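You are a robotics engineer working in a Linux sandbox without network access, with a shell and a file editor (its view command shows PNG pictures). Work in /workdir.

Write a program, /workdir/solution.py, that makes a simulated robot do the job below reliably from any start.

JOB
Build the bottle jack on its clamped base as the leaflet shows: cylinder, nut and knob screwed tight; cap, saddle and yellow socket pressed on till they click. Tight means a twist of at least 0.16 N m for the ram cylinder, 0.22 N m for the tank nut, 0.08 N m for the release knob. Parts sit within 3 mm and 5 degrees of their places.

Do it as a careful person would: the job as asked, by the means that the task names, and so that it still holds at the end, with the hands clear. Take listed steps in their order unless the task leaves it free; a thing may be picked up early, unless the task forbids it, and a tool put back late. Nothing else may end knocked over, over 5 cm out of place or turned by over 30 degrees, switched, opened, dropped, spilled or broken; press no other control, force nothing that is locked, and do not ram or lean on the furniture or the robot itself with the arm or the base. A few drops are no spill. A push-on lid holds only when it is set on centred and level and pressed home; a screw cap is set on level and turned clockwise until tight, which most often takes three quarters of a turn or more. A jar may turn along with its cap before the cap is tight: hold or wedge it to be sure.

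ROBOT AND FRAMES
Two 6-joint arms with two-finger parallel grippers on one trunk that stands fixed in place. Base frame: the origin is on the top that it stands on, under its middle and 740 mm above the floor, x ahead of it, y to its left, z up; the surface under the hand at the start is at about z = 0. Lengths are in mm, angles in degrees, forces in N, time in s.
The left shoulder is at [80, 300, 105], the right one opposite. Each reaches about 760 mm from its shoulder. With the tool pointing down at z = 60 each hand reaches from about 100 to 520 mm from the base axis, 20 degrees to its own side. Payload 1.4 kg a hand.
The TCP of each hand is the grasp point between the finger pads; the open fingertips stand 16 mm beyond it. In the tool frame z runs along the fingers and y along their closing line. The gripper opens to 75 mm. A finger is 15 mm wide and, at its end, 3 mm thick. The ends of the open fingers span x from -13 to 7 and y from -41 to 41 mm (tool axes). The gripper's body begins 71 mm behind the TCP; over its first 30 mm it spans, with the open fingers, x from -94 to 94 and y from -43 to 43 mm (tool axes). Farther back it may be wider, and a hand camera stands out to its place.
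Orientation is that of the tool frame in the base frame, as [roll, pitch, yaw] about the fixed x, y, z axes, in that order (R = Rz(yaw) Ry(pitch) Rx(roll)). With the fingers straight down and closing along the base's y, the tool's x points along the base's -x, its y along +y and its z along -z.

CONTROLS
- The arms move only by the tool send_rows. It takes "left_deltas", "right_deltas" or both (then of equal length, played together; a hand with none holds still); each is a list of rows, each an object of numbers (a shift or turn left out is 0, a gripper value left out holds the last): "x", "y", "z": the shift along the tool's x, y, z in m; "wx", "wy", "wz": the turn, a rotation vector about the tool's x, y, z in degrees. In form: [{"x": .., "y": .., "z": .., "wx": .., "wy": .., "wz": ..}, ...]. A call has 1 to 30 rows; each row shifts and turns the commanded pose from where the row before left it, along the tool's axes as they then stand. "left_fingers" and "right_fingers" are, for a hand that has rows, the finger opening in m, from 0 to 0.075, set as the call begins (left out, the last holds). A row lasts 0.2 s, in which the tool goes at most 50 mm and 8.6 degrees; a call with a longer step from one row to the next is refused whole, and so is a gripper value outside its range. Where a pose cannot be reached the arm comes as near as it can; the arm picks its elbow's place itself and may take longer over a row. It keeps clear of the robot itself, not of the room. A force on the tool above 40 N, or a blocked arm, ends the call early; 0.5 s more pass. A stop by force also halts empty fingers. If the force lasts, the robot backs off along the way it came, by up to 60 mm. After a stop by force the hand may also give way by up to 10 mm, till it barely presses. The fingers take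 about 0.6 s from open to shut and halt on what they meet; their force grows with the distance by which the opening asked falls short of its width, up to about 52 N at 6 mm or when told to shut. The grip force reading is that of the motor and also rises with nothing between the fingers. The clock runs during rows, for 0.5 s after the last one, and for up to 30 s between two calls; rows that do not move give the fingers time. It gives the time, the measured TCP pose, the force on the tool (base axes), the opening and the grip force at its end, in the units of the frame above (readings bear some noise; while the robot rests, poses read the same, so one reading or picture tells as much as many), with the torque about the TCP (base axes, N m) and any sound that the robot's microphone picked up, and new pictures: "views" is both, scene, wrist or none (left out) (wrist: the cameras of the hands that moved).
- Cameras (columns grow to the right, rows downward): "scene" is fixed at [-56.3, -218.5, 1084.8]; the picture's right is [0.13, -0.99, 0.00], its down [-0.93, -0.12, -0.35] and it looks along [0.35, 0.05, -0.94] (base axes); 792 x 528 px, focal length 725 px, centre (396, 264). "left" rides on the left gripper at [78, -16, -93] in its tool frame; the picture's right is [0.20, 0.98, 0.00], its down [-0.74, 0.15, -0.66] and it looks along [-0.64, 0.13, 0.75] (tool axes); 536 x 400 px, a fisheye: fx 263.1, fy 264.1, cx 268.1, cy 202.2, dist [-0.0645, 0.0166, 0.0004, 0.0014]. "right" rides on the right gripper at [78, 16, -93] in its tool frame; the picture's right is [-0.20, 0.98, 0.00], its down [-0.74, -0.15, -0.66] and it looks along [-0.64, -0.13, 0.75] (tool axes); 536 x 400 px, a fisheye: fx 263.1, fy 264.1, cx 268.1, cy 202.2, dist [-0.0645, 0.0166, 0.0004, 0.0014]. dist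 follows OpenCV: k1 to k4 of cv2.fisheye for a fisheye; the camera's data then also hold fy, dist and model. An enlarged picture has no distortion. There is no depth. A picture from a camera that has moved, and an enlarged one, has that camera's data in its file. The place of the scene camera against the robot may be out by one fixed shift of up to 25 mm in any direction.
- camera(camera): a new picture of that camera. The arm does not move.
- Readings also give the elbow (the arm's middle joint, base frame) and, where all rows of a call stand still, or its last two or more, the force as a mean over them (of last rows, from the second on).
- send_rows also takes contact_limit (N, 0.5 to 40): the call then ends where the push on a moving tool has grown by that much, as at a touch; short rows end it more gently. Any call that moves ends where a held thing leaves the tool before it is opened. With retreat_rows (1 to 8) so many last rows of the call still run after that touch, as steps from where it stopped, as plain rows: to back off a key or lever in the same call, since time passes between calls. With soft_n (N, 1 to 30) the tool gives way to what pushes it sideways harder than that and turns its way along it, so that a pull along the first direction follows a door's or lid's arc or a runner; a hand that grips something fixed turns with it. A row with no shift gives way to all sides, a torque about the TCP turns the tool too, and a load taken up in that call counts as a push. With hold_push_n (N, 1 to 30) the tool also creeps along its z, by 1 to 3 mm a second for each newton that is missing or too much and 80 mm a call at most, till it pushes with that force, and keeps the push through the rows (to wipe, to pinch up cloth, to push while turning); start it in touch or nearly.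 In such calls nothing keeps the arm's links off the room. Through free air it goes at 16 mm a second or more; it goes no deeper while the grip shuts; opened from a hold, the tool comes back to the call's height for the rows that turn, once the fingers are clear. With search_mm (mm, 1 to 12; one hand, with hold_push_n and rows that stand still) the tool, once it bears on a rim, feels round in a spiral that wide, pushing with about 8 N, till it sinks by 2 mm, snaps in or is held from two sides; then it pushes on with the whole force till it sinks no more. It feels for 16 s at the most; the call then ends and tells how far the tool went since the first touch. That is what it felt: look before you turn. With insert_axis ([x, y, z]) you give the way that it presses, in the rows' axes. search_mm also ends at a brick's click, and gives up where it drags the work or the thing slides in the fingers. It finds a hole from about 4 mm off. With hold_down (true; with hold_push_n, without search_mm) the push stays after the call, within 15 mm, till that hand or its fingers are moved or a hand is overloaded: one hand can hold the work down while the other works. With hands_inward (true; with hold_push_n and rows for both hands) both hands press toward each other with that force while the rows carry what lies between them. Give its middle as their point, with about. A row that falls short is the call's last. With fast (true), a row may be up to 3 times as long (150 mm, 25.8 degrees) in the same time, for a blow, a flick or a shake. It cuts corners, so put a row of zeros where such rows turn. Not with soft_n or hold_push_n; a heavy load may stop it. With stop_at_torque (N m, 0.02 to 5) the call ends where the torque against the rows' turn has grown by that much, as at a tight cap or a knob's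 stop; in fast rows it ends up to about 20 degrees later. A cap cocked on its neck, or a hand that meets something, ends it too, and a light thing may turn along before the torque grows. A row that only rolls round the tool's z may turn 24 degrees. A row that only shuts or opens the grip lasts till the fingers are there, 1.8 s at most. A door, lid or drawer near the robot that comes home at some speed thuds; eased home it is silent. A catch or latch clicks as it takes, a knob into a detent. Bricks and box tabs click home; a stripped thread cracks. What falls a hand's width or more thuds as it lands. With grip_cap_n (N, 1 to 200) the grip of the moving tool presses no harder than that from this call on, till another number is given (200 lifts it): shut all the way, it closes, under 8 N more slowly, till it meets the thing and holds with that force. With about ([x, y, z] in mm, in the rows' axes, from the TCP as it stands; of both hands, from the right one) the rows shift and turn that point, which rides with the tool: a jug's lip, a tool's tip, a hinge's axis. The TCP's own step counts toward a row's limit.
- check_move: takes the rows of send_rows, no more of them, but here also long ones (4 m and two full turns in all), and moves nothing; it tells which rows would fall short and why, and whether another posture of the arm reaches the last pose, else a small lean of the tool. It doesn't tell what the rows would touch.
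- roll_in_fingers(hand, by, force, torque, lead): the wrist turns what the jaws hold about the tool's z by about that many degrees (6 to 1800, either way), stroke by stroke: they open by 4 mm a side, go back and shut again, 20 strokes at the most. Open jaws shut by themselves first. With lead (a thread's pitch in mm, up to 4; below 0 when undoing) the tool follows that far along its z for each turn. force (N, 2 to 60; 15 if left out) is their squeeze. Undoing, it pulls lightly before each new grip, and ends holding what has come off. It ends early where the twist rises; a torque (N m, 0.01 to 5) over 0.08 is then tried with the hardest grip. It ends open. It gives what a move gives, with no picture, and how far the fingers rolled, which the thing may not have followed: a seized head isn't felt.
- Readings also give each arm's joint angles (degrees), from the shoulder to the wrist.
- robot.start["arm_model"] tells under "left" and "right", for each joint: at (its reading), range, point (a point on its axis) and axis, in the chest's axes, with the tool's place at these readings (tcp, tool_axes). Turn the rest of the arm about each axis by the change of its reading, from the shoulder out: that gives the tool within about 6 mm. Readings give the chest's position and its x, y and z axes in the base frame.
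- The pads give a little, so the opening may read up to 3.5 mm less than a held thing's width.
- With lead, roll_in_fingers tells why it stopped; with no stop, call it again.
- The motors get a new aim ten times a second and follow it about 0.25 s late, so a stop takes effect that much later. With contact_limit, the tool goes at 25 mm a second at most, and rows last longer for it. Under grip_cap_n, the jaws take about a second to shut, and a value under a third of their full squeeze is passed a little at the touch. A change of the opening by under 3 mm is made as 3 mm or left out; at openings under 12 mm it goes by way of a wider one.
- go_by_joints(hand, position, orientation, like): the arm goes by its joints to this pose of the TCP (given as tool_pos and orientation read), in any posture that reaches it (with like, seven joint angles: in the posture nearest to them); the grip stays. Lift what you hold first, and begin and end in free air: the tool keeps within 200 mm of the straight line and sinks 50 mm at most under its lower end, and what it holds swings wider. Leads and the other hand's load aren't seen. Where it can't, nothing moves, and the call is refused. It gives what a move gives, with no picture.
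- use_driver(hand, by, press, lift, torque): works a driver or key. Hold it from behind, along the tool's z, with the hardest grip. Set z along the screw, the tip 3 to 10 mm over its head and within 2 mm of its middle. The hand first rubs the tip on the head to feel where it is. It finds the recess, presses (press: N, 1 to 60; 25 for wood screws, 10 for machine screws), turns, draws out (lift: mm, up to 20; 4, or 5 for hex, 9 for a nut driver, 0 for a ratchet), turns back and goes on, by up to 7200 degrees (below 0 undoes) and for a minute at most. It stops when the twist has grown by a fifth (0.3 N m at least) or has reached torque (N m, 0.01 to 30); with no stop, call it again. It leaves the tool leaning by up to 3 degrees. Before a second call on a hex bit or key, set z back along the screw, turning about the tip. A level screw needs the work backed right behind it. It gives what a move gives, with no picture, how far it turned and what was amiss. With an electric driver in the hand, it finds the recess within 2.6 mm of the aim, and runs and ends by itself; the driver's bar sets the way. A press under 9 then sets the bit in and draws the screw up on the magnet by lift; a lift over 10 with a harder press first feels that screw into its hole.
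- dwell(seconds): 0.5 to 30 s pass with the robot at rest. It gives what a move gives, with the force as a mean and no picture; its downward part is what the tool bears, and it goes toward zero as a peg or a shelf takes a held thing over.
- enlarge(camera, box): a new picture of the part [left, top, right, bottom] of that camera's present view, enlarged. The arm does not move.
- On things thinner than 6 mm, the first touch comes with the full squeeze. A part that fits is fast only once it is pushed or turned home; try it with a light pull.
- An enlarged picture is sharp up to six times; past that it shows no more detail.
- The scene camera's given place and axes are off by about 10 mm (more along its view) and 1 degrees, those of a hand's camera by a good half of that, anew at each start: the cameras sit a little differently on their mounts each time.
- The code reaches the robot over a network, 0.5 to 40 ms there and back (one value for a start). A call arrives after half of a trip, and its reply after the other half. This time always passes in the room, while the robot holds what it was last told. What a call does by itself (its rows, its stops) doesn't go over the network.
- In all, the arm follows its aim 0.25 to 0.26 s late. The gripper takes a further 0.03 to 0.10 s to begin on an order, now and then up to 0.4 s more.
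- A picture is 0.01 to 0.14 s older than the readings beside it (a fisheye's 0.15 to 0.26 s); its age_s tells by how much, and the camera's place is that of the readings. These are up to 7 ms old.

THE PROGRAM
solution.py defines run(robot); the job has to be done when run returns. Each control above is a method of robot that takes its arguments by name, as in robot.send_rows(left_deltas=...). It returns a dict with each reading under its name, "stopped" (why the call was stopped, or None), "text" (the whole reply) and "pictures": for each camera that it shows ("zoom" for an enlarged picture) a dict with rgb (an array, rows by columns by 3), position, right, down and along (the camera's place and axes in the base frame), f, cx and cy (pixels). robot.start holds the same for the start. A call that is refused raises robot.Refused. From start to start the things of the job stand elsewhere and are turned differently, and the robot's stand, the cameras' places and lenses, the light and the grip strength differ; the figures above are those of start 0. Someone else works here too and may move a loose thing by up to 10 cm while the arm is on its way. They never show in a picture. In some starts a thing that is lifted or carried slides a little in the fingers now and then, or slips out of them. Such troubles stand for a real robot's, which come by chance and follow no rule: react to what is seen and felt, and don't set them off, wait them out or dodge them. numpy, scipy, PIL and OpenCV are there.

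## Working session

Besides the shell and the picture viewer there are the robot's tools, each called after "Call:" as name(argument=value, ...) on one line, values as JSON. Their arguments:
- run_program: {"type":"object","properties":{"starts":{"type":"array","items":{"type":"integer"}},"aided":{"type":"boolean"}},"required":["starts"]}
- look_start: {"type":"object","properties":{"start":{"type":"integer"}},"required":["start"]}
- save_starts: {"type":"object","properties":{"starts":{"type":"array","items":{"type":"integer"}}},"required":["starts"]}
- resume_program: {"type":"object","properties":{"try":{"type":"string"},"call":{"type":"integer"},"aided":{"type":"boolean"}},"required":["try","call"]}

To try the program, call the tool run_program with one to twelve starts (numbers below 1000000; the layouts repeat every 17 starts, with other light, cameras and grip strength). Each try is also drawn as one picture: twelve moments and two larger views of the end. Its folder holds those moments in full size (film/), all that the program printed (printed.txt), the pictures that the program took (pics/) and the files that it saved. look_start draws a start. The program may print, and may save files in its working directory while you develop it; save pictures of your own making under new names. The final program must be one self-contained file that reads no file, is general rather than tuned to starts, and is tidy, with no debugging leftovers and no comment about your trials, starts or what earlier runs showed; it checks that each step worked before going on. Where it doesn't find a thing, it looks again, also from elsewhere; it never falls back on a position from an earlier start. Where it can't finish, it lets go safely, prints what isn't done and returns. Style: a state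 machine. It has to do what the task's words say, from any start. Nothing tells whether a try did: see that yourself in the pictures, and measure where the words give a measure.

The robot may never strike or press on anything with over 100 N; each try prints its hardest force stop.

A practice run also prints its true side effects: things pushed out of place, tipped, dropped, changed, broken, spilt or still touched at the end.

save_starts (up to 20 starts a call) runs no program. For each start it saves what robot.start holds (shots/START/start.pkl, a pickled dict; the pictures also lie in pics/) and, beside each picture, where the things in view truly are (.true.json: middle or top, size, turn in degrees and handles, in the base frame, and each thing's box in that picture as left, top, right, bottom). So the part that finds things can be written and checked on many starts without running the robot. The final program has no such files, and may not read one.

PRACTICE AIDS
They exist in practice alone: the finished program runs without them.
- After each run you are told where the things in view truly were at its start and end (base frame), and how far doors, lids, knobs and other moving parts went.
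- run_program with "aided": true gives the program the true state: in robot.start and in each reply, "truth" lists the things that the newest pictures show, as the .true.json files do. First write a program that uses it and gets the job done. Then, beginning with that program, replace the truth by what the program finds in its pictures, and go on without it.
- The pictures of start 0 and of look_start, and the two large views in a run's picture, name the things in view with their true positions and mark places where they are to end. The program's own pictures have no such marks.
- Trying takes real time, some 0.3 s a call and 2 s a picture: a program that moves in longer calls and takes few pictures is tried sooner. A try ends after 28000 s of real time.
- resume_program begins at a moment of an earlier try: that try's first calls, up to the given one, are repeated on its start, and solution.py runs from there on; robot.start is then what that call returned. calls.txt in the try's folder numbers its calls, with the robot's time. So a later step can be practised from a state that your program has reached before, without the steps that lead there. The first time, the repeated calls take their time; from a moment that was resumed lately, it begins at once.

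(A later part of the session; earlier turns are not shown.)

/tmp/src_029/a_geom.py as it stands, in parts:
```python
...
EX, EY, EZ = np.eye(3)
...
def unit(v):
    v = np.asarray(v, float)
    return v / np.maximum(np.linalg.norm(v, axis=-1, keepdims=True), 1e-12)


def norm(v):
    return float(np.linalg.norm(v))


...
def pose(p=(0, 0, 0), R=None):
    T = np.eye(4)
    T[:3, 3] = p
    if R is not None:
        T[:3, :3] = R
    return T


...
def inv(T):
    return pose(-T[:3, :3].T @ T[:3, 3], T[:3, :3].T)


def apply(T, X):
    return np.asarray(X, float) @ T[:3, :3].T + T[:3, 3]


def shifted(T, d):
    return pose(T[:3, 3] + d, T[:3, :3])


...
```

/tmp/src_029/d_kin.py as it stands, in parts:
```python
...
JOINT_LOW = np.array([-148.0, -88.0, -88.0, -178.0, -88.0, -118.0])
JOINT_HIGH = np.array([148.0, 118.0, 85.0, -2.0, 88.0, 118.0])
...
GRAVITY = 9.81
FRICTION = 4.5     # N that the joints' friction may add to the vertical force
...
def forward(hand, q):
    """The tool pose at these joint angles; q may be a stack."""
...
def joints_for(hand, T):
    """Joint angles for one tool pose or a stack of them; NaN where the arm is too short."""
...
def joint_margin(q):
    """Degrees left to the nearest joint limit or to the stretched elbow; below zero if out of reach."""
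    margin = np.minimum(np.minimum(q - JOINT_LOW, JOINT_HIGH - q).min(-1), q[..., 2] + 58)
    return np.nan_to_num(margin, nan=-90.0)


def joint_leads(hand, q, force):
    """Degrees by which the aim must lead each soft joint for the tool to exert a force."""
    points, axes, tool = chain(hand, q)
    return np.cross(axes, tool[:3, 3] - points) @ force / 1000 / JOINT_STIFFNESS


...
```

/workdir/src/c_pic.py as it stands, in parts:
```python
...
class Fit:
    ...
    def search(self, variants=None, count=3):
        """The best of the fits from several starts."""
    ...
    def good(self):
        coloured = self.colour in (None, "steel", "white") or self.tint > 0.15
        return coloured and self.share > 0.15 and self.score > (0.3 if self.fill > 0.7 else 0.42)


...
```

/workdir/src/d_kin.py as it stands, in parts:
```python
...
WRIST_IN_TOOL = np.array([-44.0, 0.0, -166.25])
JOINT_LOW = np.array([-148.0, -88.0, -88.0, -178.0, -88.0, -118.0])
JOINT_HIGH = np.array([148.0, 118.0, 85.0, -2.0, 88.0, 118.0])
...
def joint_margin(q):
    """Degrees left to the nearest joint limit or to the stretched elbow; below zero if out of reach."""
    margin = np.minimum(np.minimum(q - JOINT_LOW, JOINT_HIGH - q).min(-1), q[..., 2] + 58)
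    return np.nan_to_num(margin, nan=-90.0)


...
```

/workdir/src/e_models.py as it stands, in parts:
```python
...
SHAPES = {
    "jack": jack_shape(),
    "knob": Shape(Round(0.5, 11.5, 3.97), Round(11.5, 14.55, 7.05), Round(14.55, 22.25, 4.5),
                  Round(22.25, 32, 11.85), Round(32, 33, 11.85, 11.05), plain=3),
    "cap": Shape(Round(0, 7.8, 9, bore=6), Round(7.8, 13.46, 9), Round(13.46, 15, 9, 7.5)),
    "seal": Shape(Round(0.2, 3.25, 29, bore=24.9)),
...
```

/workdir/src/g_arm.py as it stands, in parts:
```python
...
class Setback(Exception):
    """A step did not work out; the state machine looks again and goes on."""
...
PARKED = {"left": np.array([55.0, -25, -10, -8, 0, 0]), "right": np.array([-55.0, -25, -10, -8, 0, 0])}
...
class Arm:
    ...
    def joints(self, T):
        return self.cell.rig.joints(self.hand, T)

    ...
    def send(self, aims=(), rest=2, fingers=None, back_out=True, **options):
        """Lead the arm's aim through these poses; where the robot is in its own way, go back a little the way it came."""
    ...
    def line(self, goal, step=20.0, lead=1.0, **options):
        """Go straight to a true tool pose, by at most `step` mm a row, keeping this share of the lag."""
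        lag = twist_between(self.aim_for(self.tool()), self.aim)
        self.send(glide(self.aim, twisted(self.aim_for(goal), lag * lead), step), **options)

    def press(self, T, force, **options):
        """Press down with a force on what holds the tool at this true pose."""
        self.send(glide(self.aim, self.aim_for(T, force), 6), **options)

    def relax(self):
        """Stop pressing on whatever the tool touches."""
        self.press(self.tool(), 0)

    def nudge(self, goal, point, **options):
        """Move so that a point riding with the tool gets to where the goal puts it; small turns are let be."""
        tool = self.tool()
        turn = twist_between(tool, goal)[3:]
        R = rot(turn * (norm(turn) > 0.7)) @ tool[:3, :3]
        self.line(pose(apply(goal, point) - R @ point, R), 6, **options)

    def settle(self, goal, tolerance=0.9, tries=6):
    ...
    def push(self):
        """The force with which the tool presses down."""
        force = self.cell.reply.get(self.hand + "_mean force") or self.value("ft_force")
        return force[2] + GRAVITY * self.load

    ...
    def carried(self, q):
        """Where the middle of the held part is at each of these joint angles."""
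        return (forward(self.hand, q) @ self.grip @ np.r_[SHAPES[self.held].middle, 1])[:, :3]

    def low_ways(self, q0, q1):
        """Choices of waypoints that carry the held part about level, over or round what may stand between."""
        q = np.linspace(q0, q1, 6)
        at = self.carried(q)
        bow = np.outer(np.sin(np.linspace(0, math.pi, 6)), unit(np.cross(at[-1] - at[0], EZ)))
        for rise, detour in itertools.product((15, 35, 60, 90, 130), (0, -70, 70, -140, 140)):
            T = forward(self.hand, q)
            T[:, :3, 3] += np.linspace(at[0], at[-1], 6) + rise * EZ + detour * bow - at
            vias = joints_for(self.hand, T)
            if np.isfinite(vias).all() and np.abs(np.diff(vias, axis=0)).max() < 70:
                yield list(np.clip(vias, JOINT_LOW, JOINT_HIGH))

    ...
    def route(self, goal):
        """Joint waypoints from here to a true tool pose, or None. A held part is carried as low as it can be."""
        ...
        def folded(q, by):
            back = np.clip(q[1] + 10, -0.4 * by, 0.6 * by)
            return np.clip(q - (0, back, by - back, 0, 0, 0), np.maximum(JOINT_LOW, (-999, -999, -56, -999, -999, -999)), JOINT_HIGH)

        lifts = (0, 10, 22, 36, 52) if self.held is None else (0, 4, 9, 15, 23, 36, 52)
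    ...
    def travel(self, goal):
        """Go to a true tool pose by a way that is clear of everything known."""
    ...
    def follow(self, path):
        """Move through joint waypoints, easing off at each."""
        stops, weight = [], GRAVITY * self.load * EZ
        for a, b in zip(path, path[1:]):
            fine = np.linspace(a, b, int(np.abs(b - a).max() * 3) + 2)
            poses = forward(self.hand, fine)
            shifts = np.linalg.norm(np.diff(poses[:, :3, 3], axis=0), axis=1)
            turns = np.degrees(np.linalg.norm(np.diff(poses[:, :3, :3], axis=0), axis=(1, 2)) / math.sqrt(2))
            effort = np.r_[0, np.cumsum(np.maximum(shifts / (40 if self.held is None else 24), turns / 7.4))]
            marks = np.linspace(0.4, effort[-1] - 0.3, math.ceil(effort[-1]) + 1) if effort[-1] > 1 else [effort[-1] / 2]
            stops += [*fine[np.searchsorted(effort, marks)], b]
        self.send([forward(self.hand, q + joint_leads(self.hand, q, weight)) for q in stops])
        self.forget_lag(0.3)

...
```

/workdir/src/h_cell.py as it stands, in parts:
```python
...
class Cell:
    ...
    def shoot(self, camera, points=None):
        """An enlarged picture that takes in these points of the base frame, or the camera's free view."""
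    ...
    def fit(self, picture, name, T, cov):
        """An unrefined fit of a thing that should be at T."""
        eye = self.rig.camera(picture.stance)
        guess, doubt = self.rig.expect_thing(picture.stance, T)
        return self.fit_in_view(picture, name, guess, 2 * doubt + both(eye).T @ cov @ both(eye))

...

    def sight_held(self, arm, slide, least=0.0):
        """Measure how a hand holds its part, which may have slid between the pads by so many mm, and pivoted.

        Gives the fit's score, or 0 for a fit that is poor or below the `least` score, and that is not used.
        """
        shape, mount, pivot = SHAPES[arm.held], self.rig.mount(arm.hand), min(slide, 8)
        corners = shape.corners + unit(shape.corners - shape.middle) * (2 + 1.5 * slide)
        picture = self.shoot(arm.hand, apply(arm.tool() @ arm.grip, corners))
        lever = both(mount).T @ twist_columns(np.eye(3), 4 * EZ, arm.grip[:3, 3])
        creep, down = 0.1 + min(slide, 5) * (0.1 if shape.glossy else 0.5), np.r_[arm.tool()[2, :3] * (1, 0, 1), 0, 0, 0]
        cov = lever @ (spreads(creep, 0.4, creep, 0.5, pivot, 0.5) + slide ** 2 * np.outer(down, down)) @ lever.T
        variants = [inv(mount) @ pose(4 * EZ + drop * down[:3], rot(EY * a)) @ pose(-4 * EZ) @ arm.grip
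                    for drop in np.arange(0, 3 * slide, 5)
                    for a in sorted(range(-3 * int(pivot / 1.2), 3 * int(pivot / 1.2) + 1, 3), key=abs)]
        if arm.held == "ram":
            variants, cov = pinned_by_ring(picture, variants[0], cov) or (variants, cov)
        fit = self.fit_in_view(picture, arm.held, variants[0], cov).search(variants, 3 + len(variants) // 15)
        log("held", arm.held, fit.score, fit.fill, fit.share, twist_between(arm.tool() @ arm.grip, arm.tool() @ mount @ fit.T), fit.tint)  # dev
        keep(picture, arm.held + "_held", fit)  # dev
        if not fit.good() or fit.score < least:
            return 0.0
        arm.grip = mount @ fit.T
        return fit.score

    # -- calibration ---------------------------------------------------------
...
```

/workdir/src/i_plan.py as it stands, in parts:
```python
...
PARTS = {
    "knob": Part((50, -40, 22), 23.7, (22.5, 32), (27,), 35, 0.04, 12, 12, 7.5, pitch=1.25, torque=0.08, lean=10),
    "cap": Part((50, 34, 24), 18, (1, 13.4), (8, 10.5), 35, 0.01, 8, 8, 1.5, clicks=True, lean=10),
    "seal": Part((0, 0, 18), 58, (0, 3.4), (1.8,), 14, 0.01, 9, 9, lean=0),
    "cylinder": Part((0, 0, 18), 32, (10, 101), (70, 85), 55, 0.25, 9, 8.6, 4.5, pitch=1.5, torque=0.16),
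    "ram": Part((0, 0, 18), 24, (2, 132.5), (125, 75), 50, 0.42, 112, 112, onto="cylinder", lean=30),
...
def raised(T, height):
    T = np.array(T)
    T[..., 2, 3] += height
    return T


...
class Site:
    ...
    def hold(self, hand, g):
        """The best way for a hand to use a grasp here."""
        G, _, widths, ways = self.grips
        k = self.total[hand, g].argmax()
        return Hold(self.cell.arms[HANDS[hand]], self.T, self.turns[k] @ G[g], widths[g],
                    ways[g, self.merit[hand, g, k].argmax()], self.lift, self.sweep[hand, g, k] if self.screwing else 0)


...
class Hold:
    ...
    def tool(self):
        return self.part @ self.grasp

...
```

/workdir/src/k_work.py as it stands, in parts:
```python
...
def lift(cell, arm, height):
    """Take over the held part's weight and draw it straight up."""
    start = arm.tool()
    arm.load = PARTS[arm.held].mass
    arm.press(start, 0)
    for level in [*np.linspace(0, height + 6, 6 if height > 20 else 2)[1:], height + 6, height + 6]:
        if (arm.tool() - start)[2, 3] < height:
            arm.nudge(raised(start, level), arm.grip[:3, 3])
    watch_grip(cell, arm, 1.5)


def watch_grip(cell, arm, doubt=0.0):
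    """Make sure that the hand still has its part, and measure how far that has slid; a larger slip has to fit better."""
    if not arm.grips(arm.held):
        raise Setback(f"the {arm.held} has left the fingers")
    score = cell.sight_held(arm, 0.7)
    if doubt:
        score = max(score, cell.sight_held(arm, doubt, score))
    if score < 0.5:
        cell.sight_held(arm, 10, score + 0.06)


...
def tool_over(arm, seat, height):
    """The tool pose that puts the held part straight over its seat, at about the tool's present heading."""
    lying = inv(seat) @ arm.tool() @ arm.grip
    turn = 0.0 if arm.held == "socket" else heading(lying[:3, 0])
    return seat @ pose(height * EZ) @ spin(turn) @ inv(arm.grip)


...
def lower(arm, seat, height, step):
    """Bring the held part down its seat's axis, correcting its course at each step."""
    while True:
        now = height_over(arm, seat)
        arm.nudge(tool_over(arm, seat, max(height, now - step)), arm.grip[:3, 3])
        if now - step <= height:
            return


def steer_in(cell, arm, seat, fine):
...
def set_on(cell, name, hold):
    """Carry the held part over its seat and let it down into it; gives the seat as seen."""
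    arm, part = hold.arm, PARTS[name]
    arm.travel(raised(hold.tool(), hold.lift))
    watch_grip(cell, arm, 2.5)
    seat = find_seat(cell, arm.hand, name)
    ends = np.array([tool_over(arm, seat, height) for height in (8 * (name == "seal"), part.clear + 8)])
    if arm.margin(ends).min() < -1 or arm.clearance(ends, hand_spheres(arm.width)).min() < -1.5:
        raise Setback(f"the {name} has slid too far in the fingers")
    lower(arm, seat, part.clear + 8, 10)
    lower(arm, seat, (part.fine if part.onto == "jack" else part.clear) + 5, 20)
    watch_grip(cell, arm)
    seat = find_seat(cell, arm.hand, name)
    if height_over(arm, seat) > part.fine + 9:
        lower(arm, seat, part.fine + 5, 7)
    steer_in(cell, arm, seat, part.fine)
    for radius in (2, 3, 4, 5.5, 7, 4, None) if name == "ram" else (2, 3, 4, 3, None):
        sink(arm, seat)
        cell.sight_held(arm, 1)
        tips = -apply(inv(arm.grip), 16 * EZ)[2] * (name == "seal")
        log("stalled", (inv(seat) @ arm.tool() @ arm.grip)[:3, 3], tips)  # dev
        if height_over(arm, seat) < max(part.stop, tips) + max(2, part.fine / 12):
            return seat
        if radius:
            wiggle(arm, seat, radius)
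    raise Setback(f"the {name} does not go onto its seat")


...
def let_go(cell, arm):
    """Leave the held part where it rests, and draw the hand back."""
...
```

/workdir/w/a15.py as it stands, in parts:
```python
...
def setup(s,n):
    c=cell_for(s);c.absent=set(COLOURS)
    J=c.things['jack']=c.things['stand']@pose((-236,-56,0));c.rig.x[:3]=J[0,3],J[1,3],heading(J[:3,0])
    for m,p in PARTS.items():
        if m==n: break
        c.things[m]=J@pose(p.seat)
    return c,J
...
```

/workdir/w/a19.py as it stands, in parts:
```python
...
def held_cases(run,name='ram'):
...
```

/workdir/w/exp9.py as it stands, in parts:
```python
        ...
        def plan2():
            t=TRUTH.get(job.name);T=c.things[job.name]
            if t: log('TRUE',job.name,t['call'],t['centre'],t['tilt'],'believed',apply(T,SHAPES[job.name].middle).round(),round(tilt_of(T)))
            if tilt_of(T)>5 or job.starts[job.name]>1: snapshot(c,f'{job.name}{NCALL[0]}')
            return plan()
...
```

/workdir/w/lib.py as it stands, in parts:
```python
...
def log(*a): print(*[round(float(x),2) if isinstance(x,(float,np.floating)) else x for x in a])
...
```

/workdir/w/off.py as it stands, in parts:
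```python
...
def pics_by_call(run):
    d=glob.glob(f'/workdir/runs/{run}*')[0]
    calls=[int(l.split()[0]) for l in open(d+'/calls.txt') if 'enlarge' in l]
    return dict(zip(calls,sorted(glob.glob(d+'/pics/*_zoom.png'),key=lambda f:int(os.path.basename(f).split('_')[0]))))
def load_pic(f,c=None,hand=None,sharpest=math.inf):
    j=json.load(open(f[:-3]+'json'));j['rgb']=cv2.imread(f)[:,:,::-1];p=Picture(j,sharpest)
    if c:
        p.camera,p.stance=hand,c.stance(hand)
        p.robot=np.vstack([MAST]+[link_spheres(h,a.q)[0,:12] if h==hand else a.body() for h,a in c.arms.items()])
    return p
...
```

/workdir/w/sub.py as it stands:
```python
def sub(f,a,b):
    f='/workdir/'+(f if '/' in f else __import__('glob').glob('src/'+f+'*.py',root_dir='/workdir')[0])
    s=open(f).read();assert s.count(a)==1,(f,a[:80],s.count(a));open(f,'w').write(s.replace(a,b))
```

```bash
cd /workdir; sed -n 75,310p src/i_plan.py
```

```text
        length = norm(contact[-1] - contact[0])
        hand, shut = hand_spheres(width + 6), np.vstack([hand_spheres(0), hand_spheres(width / 2)])
        for lean, depth in itertools.product(leans, depths):
            G = frame @ pose(R=rot(EY * -lean) @ FINGERS_DOWN) @ pose(-depth * EZ)
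            x, _, z = apply(inv(G), contact).T
            pad = length * np.mean((z < 16) & (z > -14) & (x < 6) & (x > 0.886 * z - 20))
            if (shape.distance(apply(G, hand[:, :3]), 45) - hand[:, 3] < 2 + 2 * (hand[:, 2] < -60)).any():
                continue
            ways = []
            for way in WAYS_OUT:
                reaches = np.arange(10, 125, 5)
                gaps = (shape.distance(apply(G, shut[:, :3] + reaches[:, None, None] * way), 55) - shut[:, 3]).min(1)
                hits = (shape.distance(apply(G, hand[:, :3] + reaches[:, None, None] * way), 45) - hand[:, 3]).min() < 0
                ways.append(way * reaches[np.argmax(gaps > 12)] if gaps.max() > 12 and not hits else np.full(3, np.nan))
            worth = 3 * min(pad / min(length, 18), 1) - 3 - abs(lean - part.lean) / 40 - depth / 30 - 2 * (depth > 12 and name == "seal")
            found.append((G, worth - handicap, width, ways))
    return Grasps(*(np.array(column) for column in zip(*found)))


def raised(T, height):
    T = np.array(T)
    T[..., 2, 3] += height
    return T


def backed_off(T, way):
    T = np.array(T)
    T[..., :3, 3] += (T[..., :3, :3] @ way[..., None])[..., 0]
    return T


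class Site:
    """A pose of a part, and how well each grasp of each hand can take or leave it there."""

    def __init__(self, cell, name, grips, T, lift, seat=False, taken=False):
        self.cell, self.name, self.grips, self.T, self.lift, self.seat, self.taken = cell, name, grips, T, lift, seat, taken
        self.rest = self       # where the part is once it has been let go here
        self.screwing = seat and PARTS[name].pitch > 0
        yaws = 24 if self.screwing else PARTS[name].yaws
        self.turns = np.array([spin(360 * k / yaws) for k in range(yaws)])
        G, _, widths, ways = grips
        self.tools = tools = T @ self.turns @ G[:, None]
        hand = hand_spheres(widths.min())
        low = (tools[..., 2, :] @ np.c_[hand[:, :3], np.ones(len(hand))].T - hand[:, 3]).min(2)
        steep = (tools[..., 2, 2] < (-0.68 if seat and PARTS[name].clicks else -0.15)) & (low > -2 * (name == "seal"))
        self.merit, self.checked = np.full((2, *tools.shape[:2], 3), IMPOSSIBLE), False
        for merit, arm in zip(self.merit, cell.arms.values()):
            g, k = np.nonzero(steep)
            reach = arm.margin(tools[g, k]) > 2
            g, k = g[reach], k[reach]
            margin = np.min([arm.margin(raised(tools[g, k], height)) for height in (0, lift)], 0)
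            overhang = np.linalg.norm(tools[g, k, :2, 3] - apply(T, SHAPES[name].middle)[:2], axis=1)
            strain = np.abs(arm.joints(tools[g, k])[:, 4:]) @ (1 / 150, 1 / 300) + np.maximum(overhang * PARTS[name].mass - 5, 0)
            strain += seat * 9 * np.maximum(tools[g, k, 2, 2] + 0.7, 0)
            for tried in cell.tried:
                strain += (np.abs(tools[g, k] - tried)[:, :3] < (0.3, 0.3, 0.3, 30)).all((1, 2))
            for w in range(3):
                least = np.minimum(margin, arm.margin(backed_off(tools[g, k], ways[g, w])) + 1)
                merit[g, k, w] = np.where(least > 2, np.minimum(least - 8, 0) / 5 - strain - 0.4 * w, IMPOSSIBLE)
        self.sum_up()

    def room(self, arm, tools, pending):
        """The clearance of the pending grasps, with the jaws open and shut; a little of it is left within the robot's berth."""
        gaps, widths = np.full(pending.shape, -1.0), self.grips.widths
        for width in set(widths):
            these, shut = pending & (widths == width)[:, None], hand_spheres(width)
            if these.any():
                spheres = np.vstack([hand_spheres(jaw_opening(self.name, width, 4)), shut[shut[:, 2] > -5]])
                to_robot, to_things = arm.gaps(tools[these], spheres, [self.name], parked=True)
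                gaps[these] = np.minimum(np.maximum(to_robot - arm.berth, (to_robot + 5) / 20), to_things)
        return gaps

    def check_room(self):
        """Take into account what stands around."""
        lowest = 2 + 6 * self.seat if self.name == "seal" else -3 * (self.seat and PARTS[self.name].clicks)
        for merit, arm in zip(self.merit, self.cell.arms.values()):
            room = self.room(arm, raised(self.tools, lowest), merit.max(2) > IMPOSSIBLE)
            room = np.minimum(room, self.room(arm, raised(self.tools, self.lift), room > 0))
            pending = room > 0
            for w in range(3):
                gaps = np.where(pending & (merit[..., w] > IMPOSSIBLE), room, -1)
                for share in (0.45, 1):
                    tools = backed_off(self.tools, share * self.grips.ways[:, None, w])
                    gaps = np.minimum(gaps, self.room(arm, tools, gaps > 0))
                merit[..., w] = np.where(gaps > 0, merit[..., w] - 6 / (np.abs(gaps) + 1.5), IMPOSSIBLE)
                pending &= gaps < np.minimum(room, 6)
        self.checked = True
        self.sum_up()

    def sum_up(self):
        self.total = self.merit.max(3)
        if self.screwing:
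            free = np.cumprod([np.roll(self.total > -4, k, axis=2) for k in range(1, 9)], 0)
            self.sweep = 15 * free.sum(0)
            self.total = np.where(self.sweep >= 60, self.total + (self.sweep - 120) / 40, IMPOSSIBLE)
            if self.taken:
                self.total[..., np.arange(24) % (24 // PARTS[self.name].yaws) > 0] = IMPOSSIBLE
        self.worth = self.total.max(2)

    def rule_out(self, hold):
        alike = (np.abs(self.tools - hold.tool())[..., :3, :] < (0.01, 0.01, 0.01, 2)).all((2, 3))
        self.merit[HANDS.index(hold.arm.hand), alike] = IMPOSSIBLE
        self.sum_up()

    def hold(self, hand, g):
        """The best way for a hand to use a grasp here."""
        G, _, widths, ways = self.grips
        k = self.total[hand, g].argmax()
        return Hold(self.cell.arms[HANDS[hand]], self.T, self.turns[k] @ G[g], widths[g],
                    ways[g, self.merit[hand, g, k].argmax()], self.lift, self.sweep[hand, g, k] if self.screwing else 0)


@dataclasses.dataclass
class Hold:
    arm: Arm
    part: np.ndarray    # the part's pose
    grasp: np.ndarray   # the tool in the part's frame
    width: float
    way: np.ndarray     # the way out of it
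    lift: float
    sweep: float        # degrees that the tool can turn clockwise from here

    def tool(self):
        return self.part @ self.grasp

    def opening(self, name):
        """How wide to open the jaws on the way in: amply, unless something stands close by."""
        way = np.array([backed_off(self.tool(), self.way * share) for share in (0, 0.2, 0.45, 1)])
        return max((jaw_opening(name, self.width, gap) for gap in (4, 6, 8)), key=lambda opening: opening / 8 + min(
            self.arm.gaps(way, hand_spheres(opening), [name])[1].min(), 3))


def best_chain(sites):
    """The best chain of legs from the first site to the last, each leg a pair of holds; and its worth."""
    grasp_worth = sites[0].grips.worth
    while True:
        taking = np.array([site.rest.worth + grasp_worth for site in sites]).reshape(len(sites), -1)
        leaving = np.array([site.worth - (site.rest is not site) for site in sites]).reshape(len(sites), -1)
        legs = np.array([(leaving + row).max(1) for row in taking]) - 3
        chains, totals = [[0, k] for k in range(len(sites))], legs[0]
        for _ in range(2):
            longer = totals[:, None] + legs
            chains = [chains[via] + [k] if longer[via, k] > totals[k] else chains[k]
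                      for k, via in enumerate(longer.argmax(0))]
            totals = np.maximum(totals, longer.max(0))
        if totals[-1] < IMPOSSIBLE / 2:
            return [], IMPOSSIBLE
        pairs = list(zip(chains[-1], chains[-1][1:]))
        stops = [site for a, b in pairs for site in (sites[a].rest, sites[b])]
        unchecked = [site for site in stops if not site.checked]
        if unchecked:
            unchecked[0].check_room()
            continue
        choices = [divmod(int((taking[a] + leaving[b]).argmax()), len(grasp_worth)) for a, b in pairs]
        holds = [(sites[a].rest.hold(*choice), sites[b].hold(*choice)) for (a, b), choice in zip(pairs, choices)]
        for site, hold in zip(stops, itertools.chain(*holds)):
            if not hold.arm.is_allowed(hold.tool(), hold.opening(site.name)):
                site.rule_out(hold)
                break
        else:
            return holds, totals[-1] + 3


def free_spots(cell, name, count):
    """Points on the table, among the things but well clear of them, at which a part can be put down."""
    feet = np.array(list(ARM_FOOT.values()))
    planes = ConvexHull(np.vstack([feet] + [T[:3, 3] for T in cell.things.values()])[:, :2]).equations
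    spots = TABLE_GRID[(TABLE_GRID[:, :2] @ planes[:, :2].T + planes[:, 2]).max(1) < 0]
    gaps = np.min([sphere_gaps(spots, 50, TRUNK)]
                  + [shape.distance(apply(inv(T), spots), 200) for other, (shape, T, _) in cell.obstacles().items()
                     if other != name], 0)
    hands = (np.abs(cdist(spots, feet) - 365) < 155).sum(1)
    merit = np.minimum(gaps - SHAPES[name].radius - 55, 0) / 10 + (0, 4, 4.4) @ np.eye(3)[:, hands] + cell.chance.random(len(spots))
    return spots[np.argsort(-merit)[:count]] * (1, 1, 0)


def steady_tilts(name):
    return [tilt for tilt in (0, *TILTS.get(name, ())) if tilt < 180 and (name, tilt) != ("knob", 0)]


def spare_sites(cell, name, makeshift):
    """Sites on the table at which a part can be put down and taken anew."""
    ways = [(tilt, tilt) for tilt in steady_tilts(name)[:None if makeshift else 1]] + [*SETTLES.get(name, {}).items()] * makeshift
    for k, spot in enumerate(free_spots(cell, name, 15)):
        tilts, turn = ways[k % len(ways)], cell.chance.uniform(0, 360)
        site, *rest = (Site(cell, name, grasps(name, makeshift), shifted(laid(name, tilt, turn), spot), 15)
                       for tilt in dict.fromkeys(tilts))
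        site.rest = rest[0] if rest else site
        yield site


def plan_legs(cell, name, makeshift):
    """The legs that bring a part to its seat, by way of the table if no one grip serves at both ends; and their worth."""
    part, T, grips = PARTS[name], cell.things[name], grasps(name, makeshift)
    seat = Site(cell, name, grips, cell.rig.jack() @ pose(part.seat), part.clear + HOVER, seat=True)
    off = (inv(seat.T) @ T)[:3, 3]
    lift = 28 if name in ("ram", "plunger") else 15
    if norm(off[:2]) < 5 and off[2] < part.clear:
        lift = seat.lift - off[2]
        if part.pitch and off[2] < part.stop + 1:
            return best_chain([Site(cell, name, grips, T, 0, seat=True, taken=True)] * 2)
    flip = pose(2 * SHAPES[name].middle, rot(EY * 180))
    sources = [Site(cell, name, grips, U, lift) for U in [T] + [T @ flip] * (name in EITHER_WAY and tilt_of(T) > 45)]
    spares = []
    while True:
        legs, worth = max((best_chain([source, *spares, seat]) for source in sources), key=lambda plan: plan[1])
        log("PLAN", name, worth, [(a.arm.hand, round(angle_between(a.grasp[:3, 2], -EZ)), a.grasp[2, 3].round(), b.part[:3, 3].round().tolist(), round(tilt_of(b.part)), b.sweep) for a, b in legs], makeshift)  # dev
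        stuck = all(source.worth.max() == IMPOSSIBLE for source in sources)
        if stuck or len(spares) >= 45 + 45 * makeshift or worth > -7 - len(spares) / 3:
            return legs, worth
        spares += spare_sites(cell, name, makeshift)


def plan_aside(cell, arm):
    """A hold in which the part that a hand has can be put on the table, whatever its grip."""
    name, grasp = arm.held, inv(arm.grip)
    level = 90 - heading(grasp[:3, 1])
    rolls = (0,) if name == "socket" else (level, level + 180)
    places = np.array([shifted(laid(name, tilt, turn), spot) @ spin(roll) for spot in free_spots(cell, name, 12)
                       for tilt in (*steady_tilts(name), *SETTLES.get(name, ())) for turn in range(0, 360, 30) for roll in rolls])
    margins = np.minimum(arm.margin(places @ grasp), arm.margin(raised(places @ grasp, 20)))
    places, margins = places[margins > 2], margins[margins > 2]
    if not len(places):
        raise Setback(f"there is no place for the {name}")
    gaps = arm.clearance(places @ grasp, hand_spheres(jaw_opening(name, arm.width)))
    best = (np.minimum(gaps, 0) + np.minimum(gaps, 10) / 10 + np.minimum(margins, 10) / 10 + 2 * places[:, 2, 2]).argmax()
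    return Hold(arm, raised(places[best], max(-gaps[best], 0)), grasp, arm.width, np.zeros(3), 20, 0)
```

```bash
cd /workdir/w; cat a15.py | head -30; cat > a25.py <<'E'
from a15 import *
lib.log=lambda *a:None
def carry(c,n,a,b):
    arm=a.arm
    for h,x in c.arms.items(): x.q=PARKED[h].copy();x.held=None
    arm.q=arm.joints(raised(a.tool(),a.lift+4));arm.held,arm.grip,arm.width=n,inv(a.grasp),a.width;c.reply=dict(c.reply);c.reply[arm.hand+'_gripper_width']=a.width
    arm.load=PARTS[n].mass
    T=c.things.pop(n);t=time.time();p=arm.route(raised(b.tool(),b.lift));t=time.time()-t;c.things[n]=T;arm.held=None;arm.load=0
    if p is None: return 'none'
    Q=np.vstack([np.linspace(x,y,20) for x,y in zip(p,p[1:])])
    A=np.array([q+joint_leads(arm.hand,q,GRAVITY*PARTS[n].mass*EZ) for q in Q])
    B=joints_for(arm.hand,forward(arm.hand,A));m=joint_margin(B)
    return f'{m.min():.0f}'+(f' k{m.argmin()}/{len(m)} {A[m.argmin()].round()} {B[m.argmin()].round()}' if m.min()<0.5 else '')
for s in map(int,sys.argv[1:]):
    o=[]
    for n in PARTS:
        c,J=setup(s,n)
        if n in c.things: o.append(n[:3]+' '+'+'.join(carry(c,n,*leg) for leg in plan2(c,n)[0]))
    print(s,*o,sep=' | ',flush=True)
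E
(OPENBLAS_NUM_THREADS=1 python3 a25.py 1 4 5 9 10 &  OPENBLAS_NUM_THREADS=1 python3 a25.py 0 2 3 6 7 8; wait) 2>&1 | tr -s ' '
```

```text
from lay import *
import lib
def setup(s,n):
    c=cell_for(s);c.absent=set(COLOURS)
    J=c.things['jack']=c.things['stand']@pose((-236,-56,0));c.rig.x[:3]=J[0,3],J[1,3],heading(J[:3,0])
    for m,p in PARTS.items():
        if m==n: break
        c.things[m]=J@pose(p.seat)
    return c,J
def drop(c,J,n,tilt,rng):
    a=c.things.pop(n)[:3,3]
    while 1:
        T=shifted(laid(n,tilt,rng.uniform(0,360)),(a+(J[:3,3]-a)*rng.uniform(0,.9)+rng.normal(0,50,3))*(1,1,0));P=apply(T,SHAPES[n].rows[:,:3])
        if all((sh.distance(apply(inv(U),P),50)-SHAPES[n].rows[:,6]).min()>GAP for sh,U,_ in c.obstacles().values()) and FOOT_PLATES.distance(P,50).min()>30: c.things[n]=T;return
GAP=12
if __name__=='__main__':
  N=int(sys.argv[1])
  for n in sys.argv[2:]:
    n,_,tl=n.partition(':')
    for tilt in ([int(tl)] if tl else TILTS.get(n,(0,))):
        res=[];t=time.time()
        for k in range(N):
            rng=np.random.default_rng(k);c,J=setup([0,2,3,4,5,6,8,9,10,11][k%10],n);drop(c,J,n,tilt,rng);L=[];lib.log=lambda *a:L.append(a)
            res.append(brief(*plan2(c,n)))
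        print(n,tilt,*res,f'{(time.time()-t)/N:.1f}s',flush=True)
1 | kno 23 | cap 0 k119/140 [-17. 48. -54. -2. -0. 107.] [-17. 48. -54. -2. -0. 107.] | sea 8 | cyl 22 | ram 10 | tan 20 | nut 14 | sad 20 | plu 2 | soc 5
0 | kno 14 | cap 6 | sea 1 | cyl 6 | ram 10 | tan 25 | nut 15 | sad 11 | plu 10 | soc 19
4 | kno 14 | cap 5 | sea -1 k19/140 [-76. 56. -59. -7. -1. -1.] [-76. 56. -59. -7. -1. -1.] | cyl 6 | ram 5 | tan 15 | nut 0 k119/140 [-34. 15. -31. -2. 27. 61.] [-34. 15. -31. -2. 27. 61.] | sad 16 | plu 15 | soc 9
2 | kno 29 | cap 4 | sea 9 | cyl 3 | ram 5 | tan 11 | nut 11 | sad 13 | plu 26 | soc 5
5 | kno 6 | cap 13 | sea 10 | cyl 4 | ram 25 | tan 4 | nut 5 | sad 11 | plu 10 | soc 0 k0/40 [-77. 59. -58. -4. -21. -84.] [-77. 59. -58. -4. -21. -84.]
3 | kno 21 | cap 12 | sea 6 | cyl 9 | ram 15 | tan 10 | nut -5 k19/140 [ -8. 62. -63. -30. -44. -51.] [ -8. 62. -63. -30. -44. -51.] | sad 13 | plu 23 | soc 18
9 | kno 27 | cap 7 | sea 1 | cyl 17 | ram 11 | tan 26 | nut 9 | sad 17 | plu 16 | soc 8
6 | kno 21 | cap -15 k119/140 [ 52. 58. -73. -2. -9. 98.] [ 52. 58. -73. -2. -9. 98.] | sea -9 k119/140 [ 55. 59. -67. -2. 1. 110.] [ 55. 59. -67. -2. 1. 110.] | cyl 25 | ram 27 | tan 30 | nut 8 | sad 10 | plu 18 | soc 17
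10 | kno 30 | cap 18 | sea 8 | cyl 7 | ram 11 | tan 15 | nut -1 k19/140 [ 37. -8. 31. -1. -16. 30.] [ 37. -8. 31. -1. -16. 30.]+9 | sad 13 | plu 27 | soc 14
7 | kno 25 | cap 19 | sea -6 k119/140 [ 61. 54. -64. -2. 1. 89.] [ 61. 54. -64. -2. 1. 89.] | cyl 24 | ram 10 | tan 15 | nut 14 | sad 16 | plu 24 | soc 7
8 | kno 21 | cap 8 | sea 8 | cyl 0 k119/140 [-44. 27. -36. -2. 2. 14.] [-44. 27. -36. -2. 2. 14.] | ram 23 | tan 9 | nut 2 | sad 15 | plu 13 | soc 12
```

```bash
cd /workdir/w; python3 - <<'E'
from sub import sub
sub('d_k','JOINT_LOW = np.array([-148.0, -88.0, -88.0,','JOINT_LOW = np.array([-148.0, -88.0, -58.0,')
sub('d_k','''    margin = np.minimum(np.minimum(q - JOINT_LOW, JOINT_HIGH - q).min(-1), q[..., 2] + 58)
    return np.nan_to_num(margin, nan=-90.0)
''','''    return np.nan_to_num(np.minimum(q - JOINT_LOW, JOINT_HIGH - q).min(-1), nan=-90.0)


def within_limits(q, margin):
    return np.clip(q, JOINT_LOW + margin, JOINT_HIGH - margin)
''')
sub('g_a','yield list(np.clip(vias, JOINT_LOW, JOINT_HIGH))','yield list(within_limits(vias, 1 + 16 * self.load))')
sub('g_a','''            return np.clip(q - (0, back, by - back, 0, 0, 0), np.maximum(JOINT_LOW, (-999, -999, -56, -999, -999, -999)), JOINT_HIGH)
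''','''            return within_limits(q - (0, back, by - back, 0, 0, 0), 1 + 16 * self.load)
''')
sub('g_a','self.send([forward(self.hand, q + joint_leads(self.hand, q, weight)) for q in stops])','self.send([forward(self.hand, within_limits(q + joint_leads(self.hand, q, weight), -0.5)) for q in stops])')
sub('g_a','''        self.line(pose(apply(goal, point) - R @ point, R), 6, **options)
''','''        self.line(pose(apply(goal, point) - R @ point, R), 6)
''')
sub('g_a','def nudge(self, goal, point, **options):','def nudge(self, goal, point):')
sub('h_c','''    def sight_held(self, arm, slide, least=0.0):
        """Measure how a hand holds its part, which may have slid between the pads by so many mm, and pivoted.

        Gives the fit's score, or 0 for a fit that is poor or below the `least` score, and that is not used.
        """
        shape, mount, pivot = SHAPES[arm.held], self.rig.mount(arm.hand), min(slide, 8)
        corners = shape.corners + unit(shape.corners - shape.middle) * (2 + 1.5 * slide)
        picture = self.shoot(arm.hand, apply(arm.tool() @ arm.grip, corners))
''','''    def sight_held(self, arm, slide):
        """Measure how a hand holds its part, which may have slid between the pads by about so many mm, and pivoted.

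        Gives a score and the grip; where the fit is poor, 0 and the grip on record.
        """
        shape, mount, pivot = SHAPES[arm.held], self.rig.mount(arm.hand), min(slide, 8)
        corners = apply(arm.tool() @ arm.grip, shape.corners + unit(shape.corners - shape.middle) * (2 + 1.5 * pivot))
        picture = self.shoot(arm.hand, np.vstack([corners, corners - 2 * slide * EZ]))
''')
sub('h_c','np.r_[arm.tool()[2, :3] * (1, 0, 1), 0, 0, 0]','np.r_[arm.tool()[2, :3] * (-1, 0, -1), 0, 0, 0]')
sub('h_c','''        if not fit.good() or fit.score < least:
            return 0.0
        arm.grip = mount @ fit.T
        return fit.score
''','''        return (fit.score, mount @ fit.T) if fit.good() else (0.0, arm.grip)
''')
sub('k_w','''    start = arm.tool()
    arm.load = PARTS[arm.held].mass
    arm.press(start, 0)
    for level in [*np.linspace(0, height + 6, 6 if height > 20 else 2)[1:], height + 6, height + 6]:
        if (arm.tool() - start)[2, 3] < height:
            arm.nudge(raised(start, level), arm.grip[:3, 3])
    watch_grip(cell, arm, 1.5)
''','''    name, goal = arm.held, arm.carried(arm.q)[2] + height
    arm.load = PARTS[name].mass
    while height > 6:
        start = arm.tool()
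        arm.press(start, 0)
        for level in [*np.linspace(0, height + 6, 6 if height > 20 else 2)[1:], height + 6, height + 6]:
            if (arm.tool() - start)[2, 3] < height:
                arm.nudge(raised(start, level), arm.grip[:3, 3])
            if arm.push() < -4 * FRICTION:
                let_go(cell, arm)
                raise Setback(f"the {name} does not come free")
        reached = arm.carried(arm.q)[2]
        watch_grip(cell, arm, 1.5)
        height = min(goal, reached) - arm.carried(arm.q)[2]
''')
sub('k_w','"""Take over the held part\'s weight and draw it straight up."""','"""Take over the held part\'s weight and draw it straight up; farther, if it has slid down meanwhile."""')
sub('g_a','np.r_[SHAPES[self.held].middle, 1])[:, :3]','np.r_[SHAPES[self.held].middle, 1])[..., :3]')
sub('g_a','"""Where the middle of the held part is at each of these joint angles."""','"""Where the middle of the held part is at these joint angles; q may be a stack."""')
sub('k_w','''    score = cell.sight_held(arm, 0.7)
    if doubt:
        score = max(score, cell.sight_held(arm, doubt, score))
    if score < 0.5:
        cell.sight_held(arm, 10, score + 0.06)
''','''    best = close = cell.sight_held(arm, 0.7)
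    far = max(SHAPES[arm.held].radius / 3, 8) * (close[0] < 0.5)
    for slide, handicap in ((doubt, 0), (far, 0.06)):
        score, grip = cell.sight_held(arm, slide) if slide else best
        if score > best[0] + handicap:
            best = score, grip
    arm.grip = best[1]


def carry_over(cell, hold):
    """Carry the held part to over its next place, wherever in the fingers it has slid to."""
    arm, middle = hold.arm, SHAPES[hold.arm.held].middle
    slid = apply(hold.tool() @ arm.grip, middle) - apply(hold.part, middle)
    arm.travel(shifted(hold.tool(), hold.lift * EZ - slid * (norm(slid) > 5)))
    if arm.push() > 1.5 * FRICTION:
        arm.relax()
    watch_grip(cell, arm, 2.5)
''')
sub('k_w','''    arm.travel(raised(hold.tool(), hold.lift))
    watch_grip(cell, arm, 2.5)
    seat =''','''    carry_over(cell, hold)
    seat =''')
sub('k_w','''    arm.travel(raised(hold.tool(), hold.lift))
    watch_grip(cell, arm, 2.5)
    for height in (12, 7, 4, *np.arange(2.5, -12, -1.5)):
        arm.nudge(raised(tool_over(arm, hold.part, 0), height), arm.grip[:3, 3])
        if height < 5 and arm.push() > 4:
            break
''','''    carry_over(cell, hold)
    for height in (12, 7, 4, *np.arange(2.5, -12, -1.5)):
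        arm.nudge(raised(tool_over(arm, hold.part, 0), height), arm.grip[:3, 3])
        if arm.push() > (4 if height < 5 else 2 * FRICTION):
            break
''')
sub('k_w','''        arm.nudge(tool_over(arm, seat, max(height, now - step)), arm.grip[:3, 3])
''','''        arm.nudge(tool_over(arm, seat, max(height, now - step)), arm.grip[:3, 3])
        if arm.push() > 2.5 * FRICTION:
            arm.relax()
            raise Setback(f"the {arm.held} meets something on its way down")
''')
sub('k_w','        cell.sight_held(arm, 1)\n','        _, arm.grip = cell.sight_held(arm, 1)\n')
E
grep -n "sight_held" ../src/*; cat > a26.py <<'E'
from a19 import *
import lib
out=[]
lib.log=lambda *a:out.append(a)
for run,name,k0,kw in (('034_start154','cylinder',442,444),('034_start158','cylinder',381,383)):
    pics=pics_by_call(run)
    for k,c,a,f,l,p in held_cases(run,name):
        if k!=k0: continue
        pic=load_pic(pics[kw],c,a.hand,6*norm(apply(inv(c.rig.mount(a.hand))@a.grip,SHAPES[name].middle)));c.shoot=lambda *x:pic;out.clear();a.grips=lambda n:True;t=time.time()
        watch_grip(c,a,2.5)
        for h in out: print(h[0],np.round(h[2:5],2),h[5].round(1))
        print(time.time()-t)
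E
python3 a26.py
python3 - <<'E'
from off import *
import re
# largest push during 'lower' in good runs, and smallest during lifts
res={}
for d in sorted(glob.glob('/workdir/runs/03[124]_*')):
    st=None;name=None
    for l in open(d+'/log.txt'):
        if 'STATE' in l: st,name=l.split()[2:4];ph=0
        if ' jack ' in l: ph+=1
        if ' entered' in l: ph=9
        if ' sight ' in l and st=='take': ph+=1
        if ' > ' in l and name in PARTS:
            F=float(re.search(r'F \[([^\]]*)\]',l)[1].split()[2])+9.81*PARTS[name].mass
            if st=='carry' and ph<=1: res.setdefault(('lower',name),[]).append((round(F,1),d[-3:],l.split('|')[0][1:]))
            if st=='take' and ph==3: res.setdefault(('lift',name),[]).append((round(-F,1),d[-3:],l.split('|')[0][1:]))
for k,v in sorted(res.items()): print(k,len(v),[x for x in sorted(v)[::-1] if x[1] not in('154','158')][:4])
E
```

```text
../src/h_cell.py:222:    def sight_held(self, arm, slide):
../src/k_work.py:64:    best = close = cell.sight_held(arm, 0.7)
../src/k_work.py:67:        score, grip = cell.sight_held(arm, slide) if slide else best
../src/k_work.py:192:        _, arm.grip = cell.sight_held(arm, 1)
held [0.39 0.18 0.78] [-6.3 -3.9 -2.4 -2.8  5.  -0.2]
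held [0.48 0.18 0.79] [-9.4 -6.  -1.9 -2.9  5.  -0.2]
held [0.67 0.27 0.9 ] [ -9.6  -7.  -43.   -1.2   3.2  -0.2]
1.5855865478515625
held [0.32 0.19 0.87] [-3.   3.4 -2.8  2.4  1.7 -0. ]
held [0.39 0.18 0.82] [-3.1  3.5 -2.6 -0.5 -0.2  0. ]
held [0.62 0.49 0.83] [ -4.    4.9 -24.1   1.6   1.   -0. ]
1.3307874202728271
('lift', 'cap') 73 [(2.0, '155', '270'), (2.0, '141', '259'), (1.9, '142', '281'), (1.6, '162', '327')]
('lift', 'cylinder') 76 [(2.8, '143', '376'), (2.4, '160', '369'), (2.2, '140', '374'), (2.2, '138', '358')]
('lift', 'knob') 86 [(2.7, '145', '145'), (2.2, '148', '86'), (2.1, '141', '81'), (2.1, '131', '95')]
('lift', 'nut') 97 [(3.3, '147', '592'), (3.0, '149', '616'), (2.9, '146', '668'), (2.9, '144', '588')]
('lift', 'plunger') 198 [(2.2, '150', '845'), (2.1, '161', '809'), (2.1, '150', '846'), (2.1, '143', '799')]
('lift', 'ram') 204 [(3.9, '165', '488'), (3.9, '138', '491'), (3.5, '161', '500'), (3.4, '156', '550')]
('lift', 'saddle') 83 [(2.3, '135', '726'), (2.2, '128', '819'), (2.1, '145', '849'), (2.1, '138', '745')]
('lift', 'seal') 77 [(2.0, '149', '318'), (1.7, '132', '293'), (1.7, '124', '329'), (1.6, '151', '295')]
('lift', 'socket') 82 [(2.5, '142', '905'), (2.3, '161', '872'), (2.3, '157', '946'), (2.3, '139', '872')]
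('lift', 'tank') 94 [(3.7, '159', '565'), (3.7, '155', '557'), (3.6, '163', '568'), (3.6, '151', '576')]
('lower', 'cap') 117 [(4.1, '142', '283'), (3.9, '159', '262'), (3.7, '145', '362'), (3.6, '128', '308')]
('lower', 'cylinder') 185 [(2.7, '163', '376'), (2.5, '161', '378'), (2.5, '157', '438'), (2.2, '151', '340')]
('lower', 'knob') 174 [(6.3, '148', '213'), (4.4, '145', '156'), (4.3, '126', '173'), (3.2, '148', '88')]
('lower', 'nut') 154 [(7.5, '134', '717'), (4.1, '146', '648'), (3.6, '134', '715'), (2.9, '134', '716')]
('lower', 'plunger') 135 [(4.6, '131', '847'), (3.4, '157', '893'), (3.0, '162', '967'), (2.5, '148', '983')]
('lower', 'ram') 108 [(4.0, '164', '547'), (4.0, '157', '564'), (4.0, '139', '478'), (3.9, '143', '498')]
('lower', 'saddle') 110 [(3.9, '150', '788'), (2.9, '140', '755'), (2.8, '163', '833'), (2.6, '165', '804')]
('lower', 'seal') 148 [(4.8, '147', '303'), (4.5, '152', '304'), (2.4, '124', '331'), (2.2, '156', '370')]
('lower', 'socket') 179 [(6.6, '147', '929'), (5.8, '164', '994'), (5.6, '135', '855'), (4.4, '152', '846')]
('lower', 'tank') 319 [(3.0, '124', '588'), (2.7, '156', '628'), (2.6, '148', '696'), (2.6, '124', '589')]
```

```bash
cd /workdir; w/lg 034_start164 255 400 | grep -v ' > ' | sed 's/np.float64//g; s/np.int64//g' | cut -c1-190 | head -90
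```

```text
255 sight right cap 0.76 0.63 1.0 [0.38 0.39 -0.02 0. -0.11 0.02] 0.99
259 sight right cap 0.71 0.44 0.62 [-0.49 0.02 -0.13 0.26 0.07 0.03] 0.89
262 held cap 0.71 0.62 0.62 [0.16 0.2 0.34 -0.01 -0.06 0.] 0.87
263 held cap 0.71 0.61 0.61 [0.15 0.11 -0.18 0.09 -0.17 0.] 0.89
263 STATE carry cap
265 held cap 0.7 0.62 0.62 [-0.01 -0.02 -0.02 -0.08 -0.03 -0.] 0.85
266 held cap 0.68 0.64 0.61 [0.02 0.22 -0.2 0.2 -0. -0.] 0.86
267 jack right 0.74 0.72 [-0.44 -0.7 -0.45 0.06 -0.18 -0.07]
270 held cap 0.72 0.62 0.61 [0.02 0.07 -0.08 0.01 -0.02 -0.] 0.85
271 jack right 0.74 0.61 [-0.61 -0.66 -0.46 0.01 -0.16 0.01]
280 entered [-0. -0.03 4.32] [50.69 34.43 24.]
285 held cap 0.7 0.45 0.56 [0.01 -0.27 0.27 -0.34 -0.01 -0.] 0.74
285 stalled [-0.19 -0.28 0.88] -0.0
285 STATE fasten cap
291 STATE check cap
292 jack right 0.74 0.63 [0.12 -0.56 -0.98 0.05 -0.11 0.02]
293 sight right cap 0.79 0.78 1.0 [0.23 0.34 -1.15 0.24 -0.2 0.04] 0.78
293 CHECK cap [0.23 0.34 -0.4 0.24 -0.2 0.04]
293 STATE next_part cap
293 SNAPSHOT seal 293
293 STATE locate seal
296 locate seal right [(0.35, [330.0, -412.0, 12.0], 0)]
298 locate seal right [(0.33, [330.0, -412.0, 12.0], 0)]
298 STATE seek seal
299 wide scene
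302 wide left
304 wide left
306 wide left
308 wide left
309 wide scene
311 wide left
314 wide right
317 wide left
320 wide right
322 wide right
325 wide left
328 wide left
331 wide right
334 wide left
334 SETBACK seek the seal is not to be seen
334 STATE recover seal
335 STATE locate seal
336 STATE seek seal
337 wide scene
340 wide left
341 sight left seal 0.9 0.03 1.0 [-8.02 11.02 6.1 -0.65 -0.27 -0.15] 0.4
341 found seal [324.21 -403.95 12.] 83.57
341 STATE locate seal
345 locate seal right [(1.05, [322.0, -396.0, 12.0], 0)]
347 locate seal right [(1.06, [319.0, -397.0, 12.0], 0)]
347 STATE plan seal
347 PLAN seal -4.11 [('right', 0, (11.0), [383.0, -9.0, 18.0], 0, 0)] False
347 STATE take seal
351 sight right seal 0.93 0.13 1.0 [1.9 1.36 0.96 -0.09 -0.08 -0.] 0.44
353 sight right seal 0.91 0.14 1.0 [-0.25 -0.83 0.23 -0.01 -0.04 -0.04] 0.45
357 sight right seal 0.91 0.05 0.92 [-0.47 -0.34 0.12 0.11 0.31 -0.05] 0.39
360 held seal 0.83 0.1 0.92 [0.13 -0.44 0.5 -0.05 -0.03 0.] 0.38
361 held seal 0.82 0.1 0.92 [0.03 0.01 0.06 -0.01 -0.02 0.] 0.37
361 STATE carry seal
364 held seal 0.94 0.51 0.92 [-0.02 -0.2 -3.94 0.43 0.46 -0.] 0.58
365 held seal 0.92 0.48 0.92 [-0.03 0.04 0. 0.13 0.06 -0.] 0.54
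366 jack right 0.72 0.46 [-0.39 -0.87 0.02 -0.15 0.01 0.1]
369 held seal 0.94 0.19 0.92 [0. 0.08 -0.13 0.11 0.08 -0.] 0.33
370 jack right 0.7 0.5 [-0.31 -0.66 0.31 -0.13 -0. 0.07]
378 entered [0.25 0.18 4.79] [0.26 0.28 17.44]
384 held seal 0.85 0.02 0.63 [0.01 0.01 0.02 0.14 0.02 0.] 0.26
384 stalled [-0.25 0.49 2.9] 1.86
384 STATE fasten seal
387 STATE check seal
388 jack right 0.73 0.48 [0.23 -0.4 0.65 -0.16 0.06 0.01]
389 sight right seal 0.85 0.12 0.7 [0.76 -0.34 0.85 -0. 0.12 -0.03] 0.35
389 CHECK seal [0.76 -0.34 0.85 -0. 0.12 -0.03]
389 STATE next_part seal
389 SNAPSHOT cylinder 389
389 STATE locate cylinder
392 examine right cylinder [221.13 -60.66 -0.16] [(0.73, 0.6, 1.0, 0), (0.31, 0.5, 1.0, 90), (0.32, 0.47, 1.0, 90), (0.34, 0.28, 1.0, 90), (0.2, 0.43, 1.0, 90)]
392 locate cylinder right [(1.1, [221.0, -61.0, 0.0], 0), (0.55, [217.0, -84.0, 16.0], 90), (0.53, [233.0, 34.0, 16.0], 90), (0.49, [209.0, 21.0, 16.0], 90)]
395 examine left cylinder [220.23 -62.79 0.36] [(0.73, 0.85, 1.0, 1), (0.28, 0.58, 1.0, 90), (0.29, 0.55, 1.0, 90)]
395 locate cylinder left [(1.15, [220.0, -63.0, 0.0], 0), (0.4, [217.0, -84.0, 16.0], 90), (0.38, [233.0, 34.0, 16.0], 90), (0.37, [212.0, -155.0, 16.0], 90)]
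395 STATE plan cylinder
395 PLAN cylinder -0.84 [('right', 20, (70.0), [383.0, -10.0, 18.0], 0, (120))] False
395 STATE take cylinder
399 sight right cylinder 0.73 0.72 1.0 [1.56 2.64 0.34 0.36 -0.4 0.] 0.95
```

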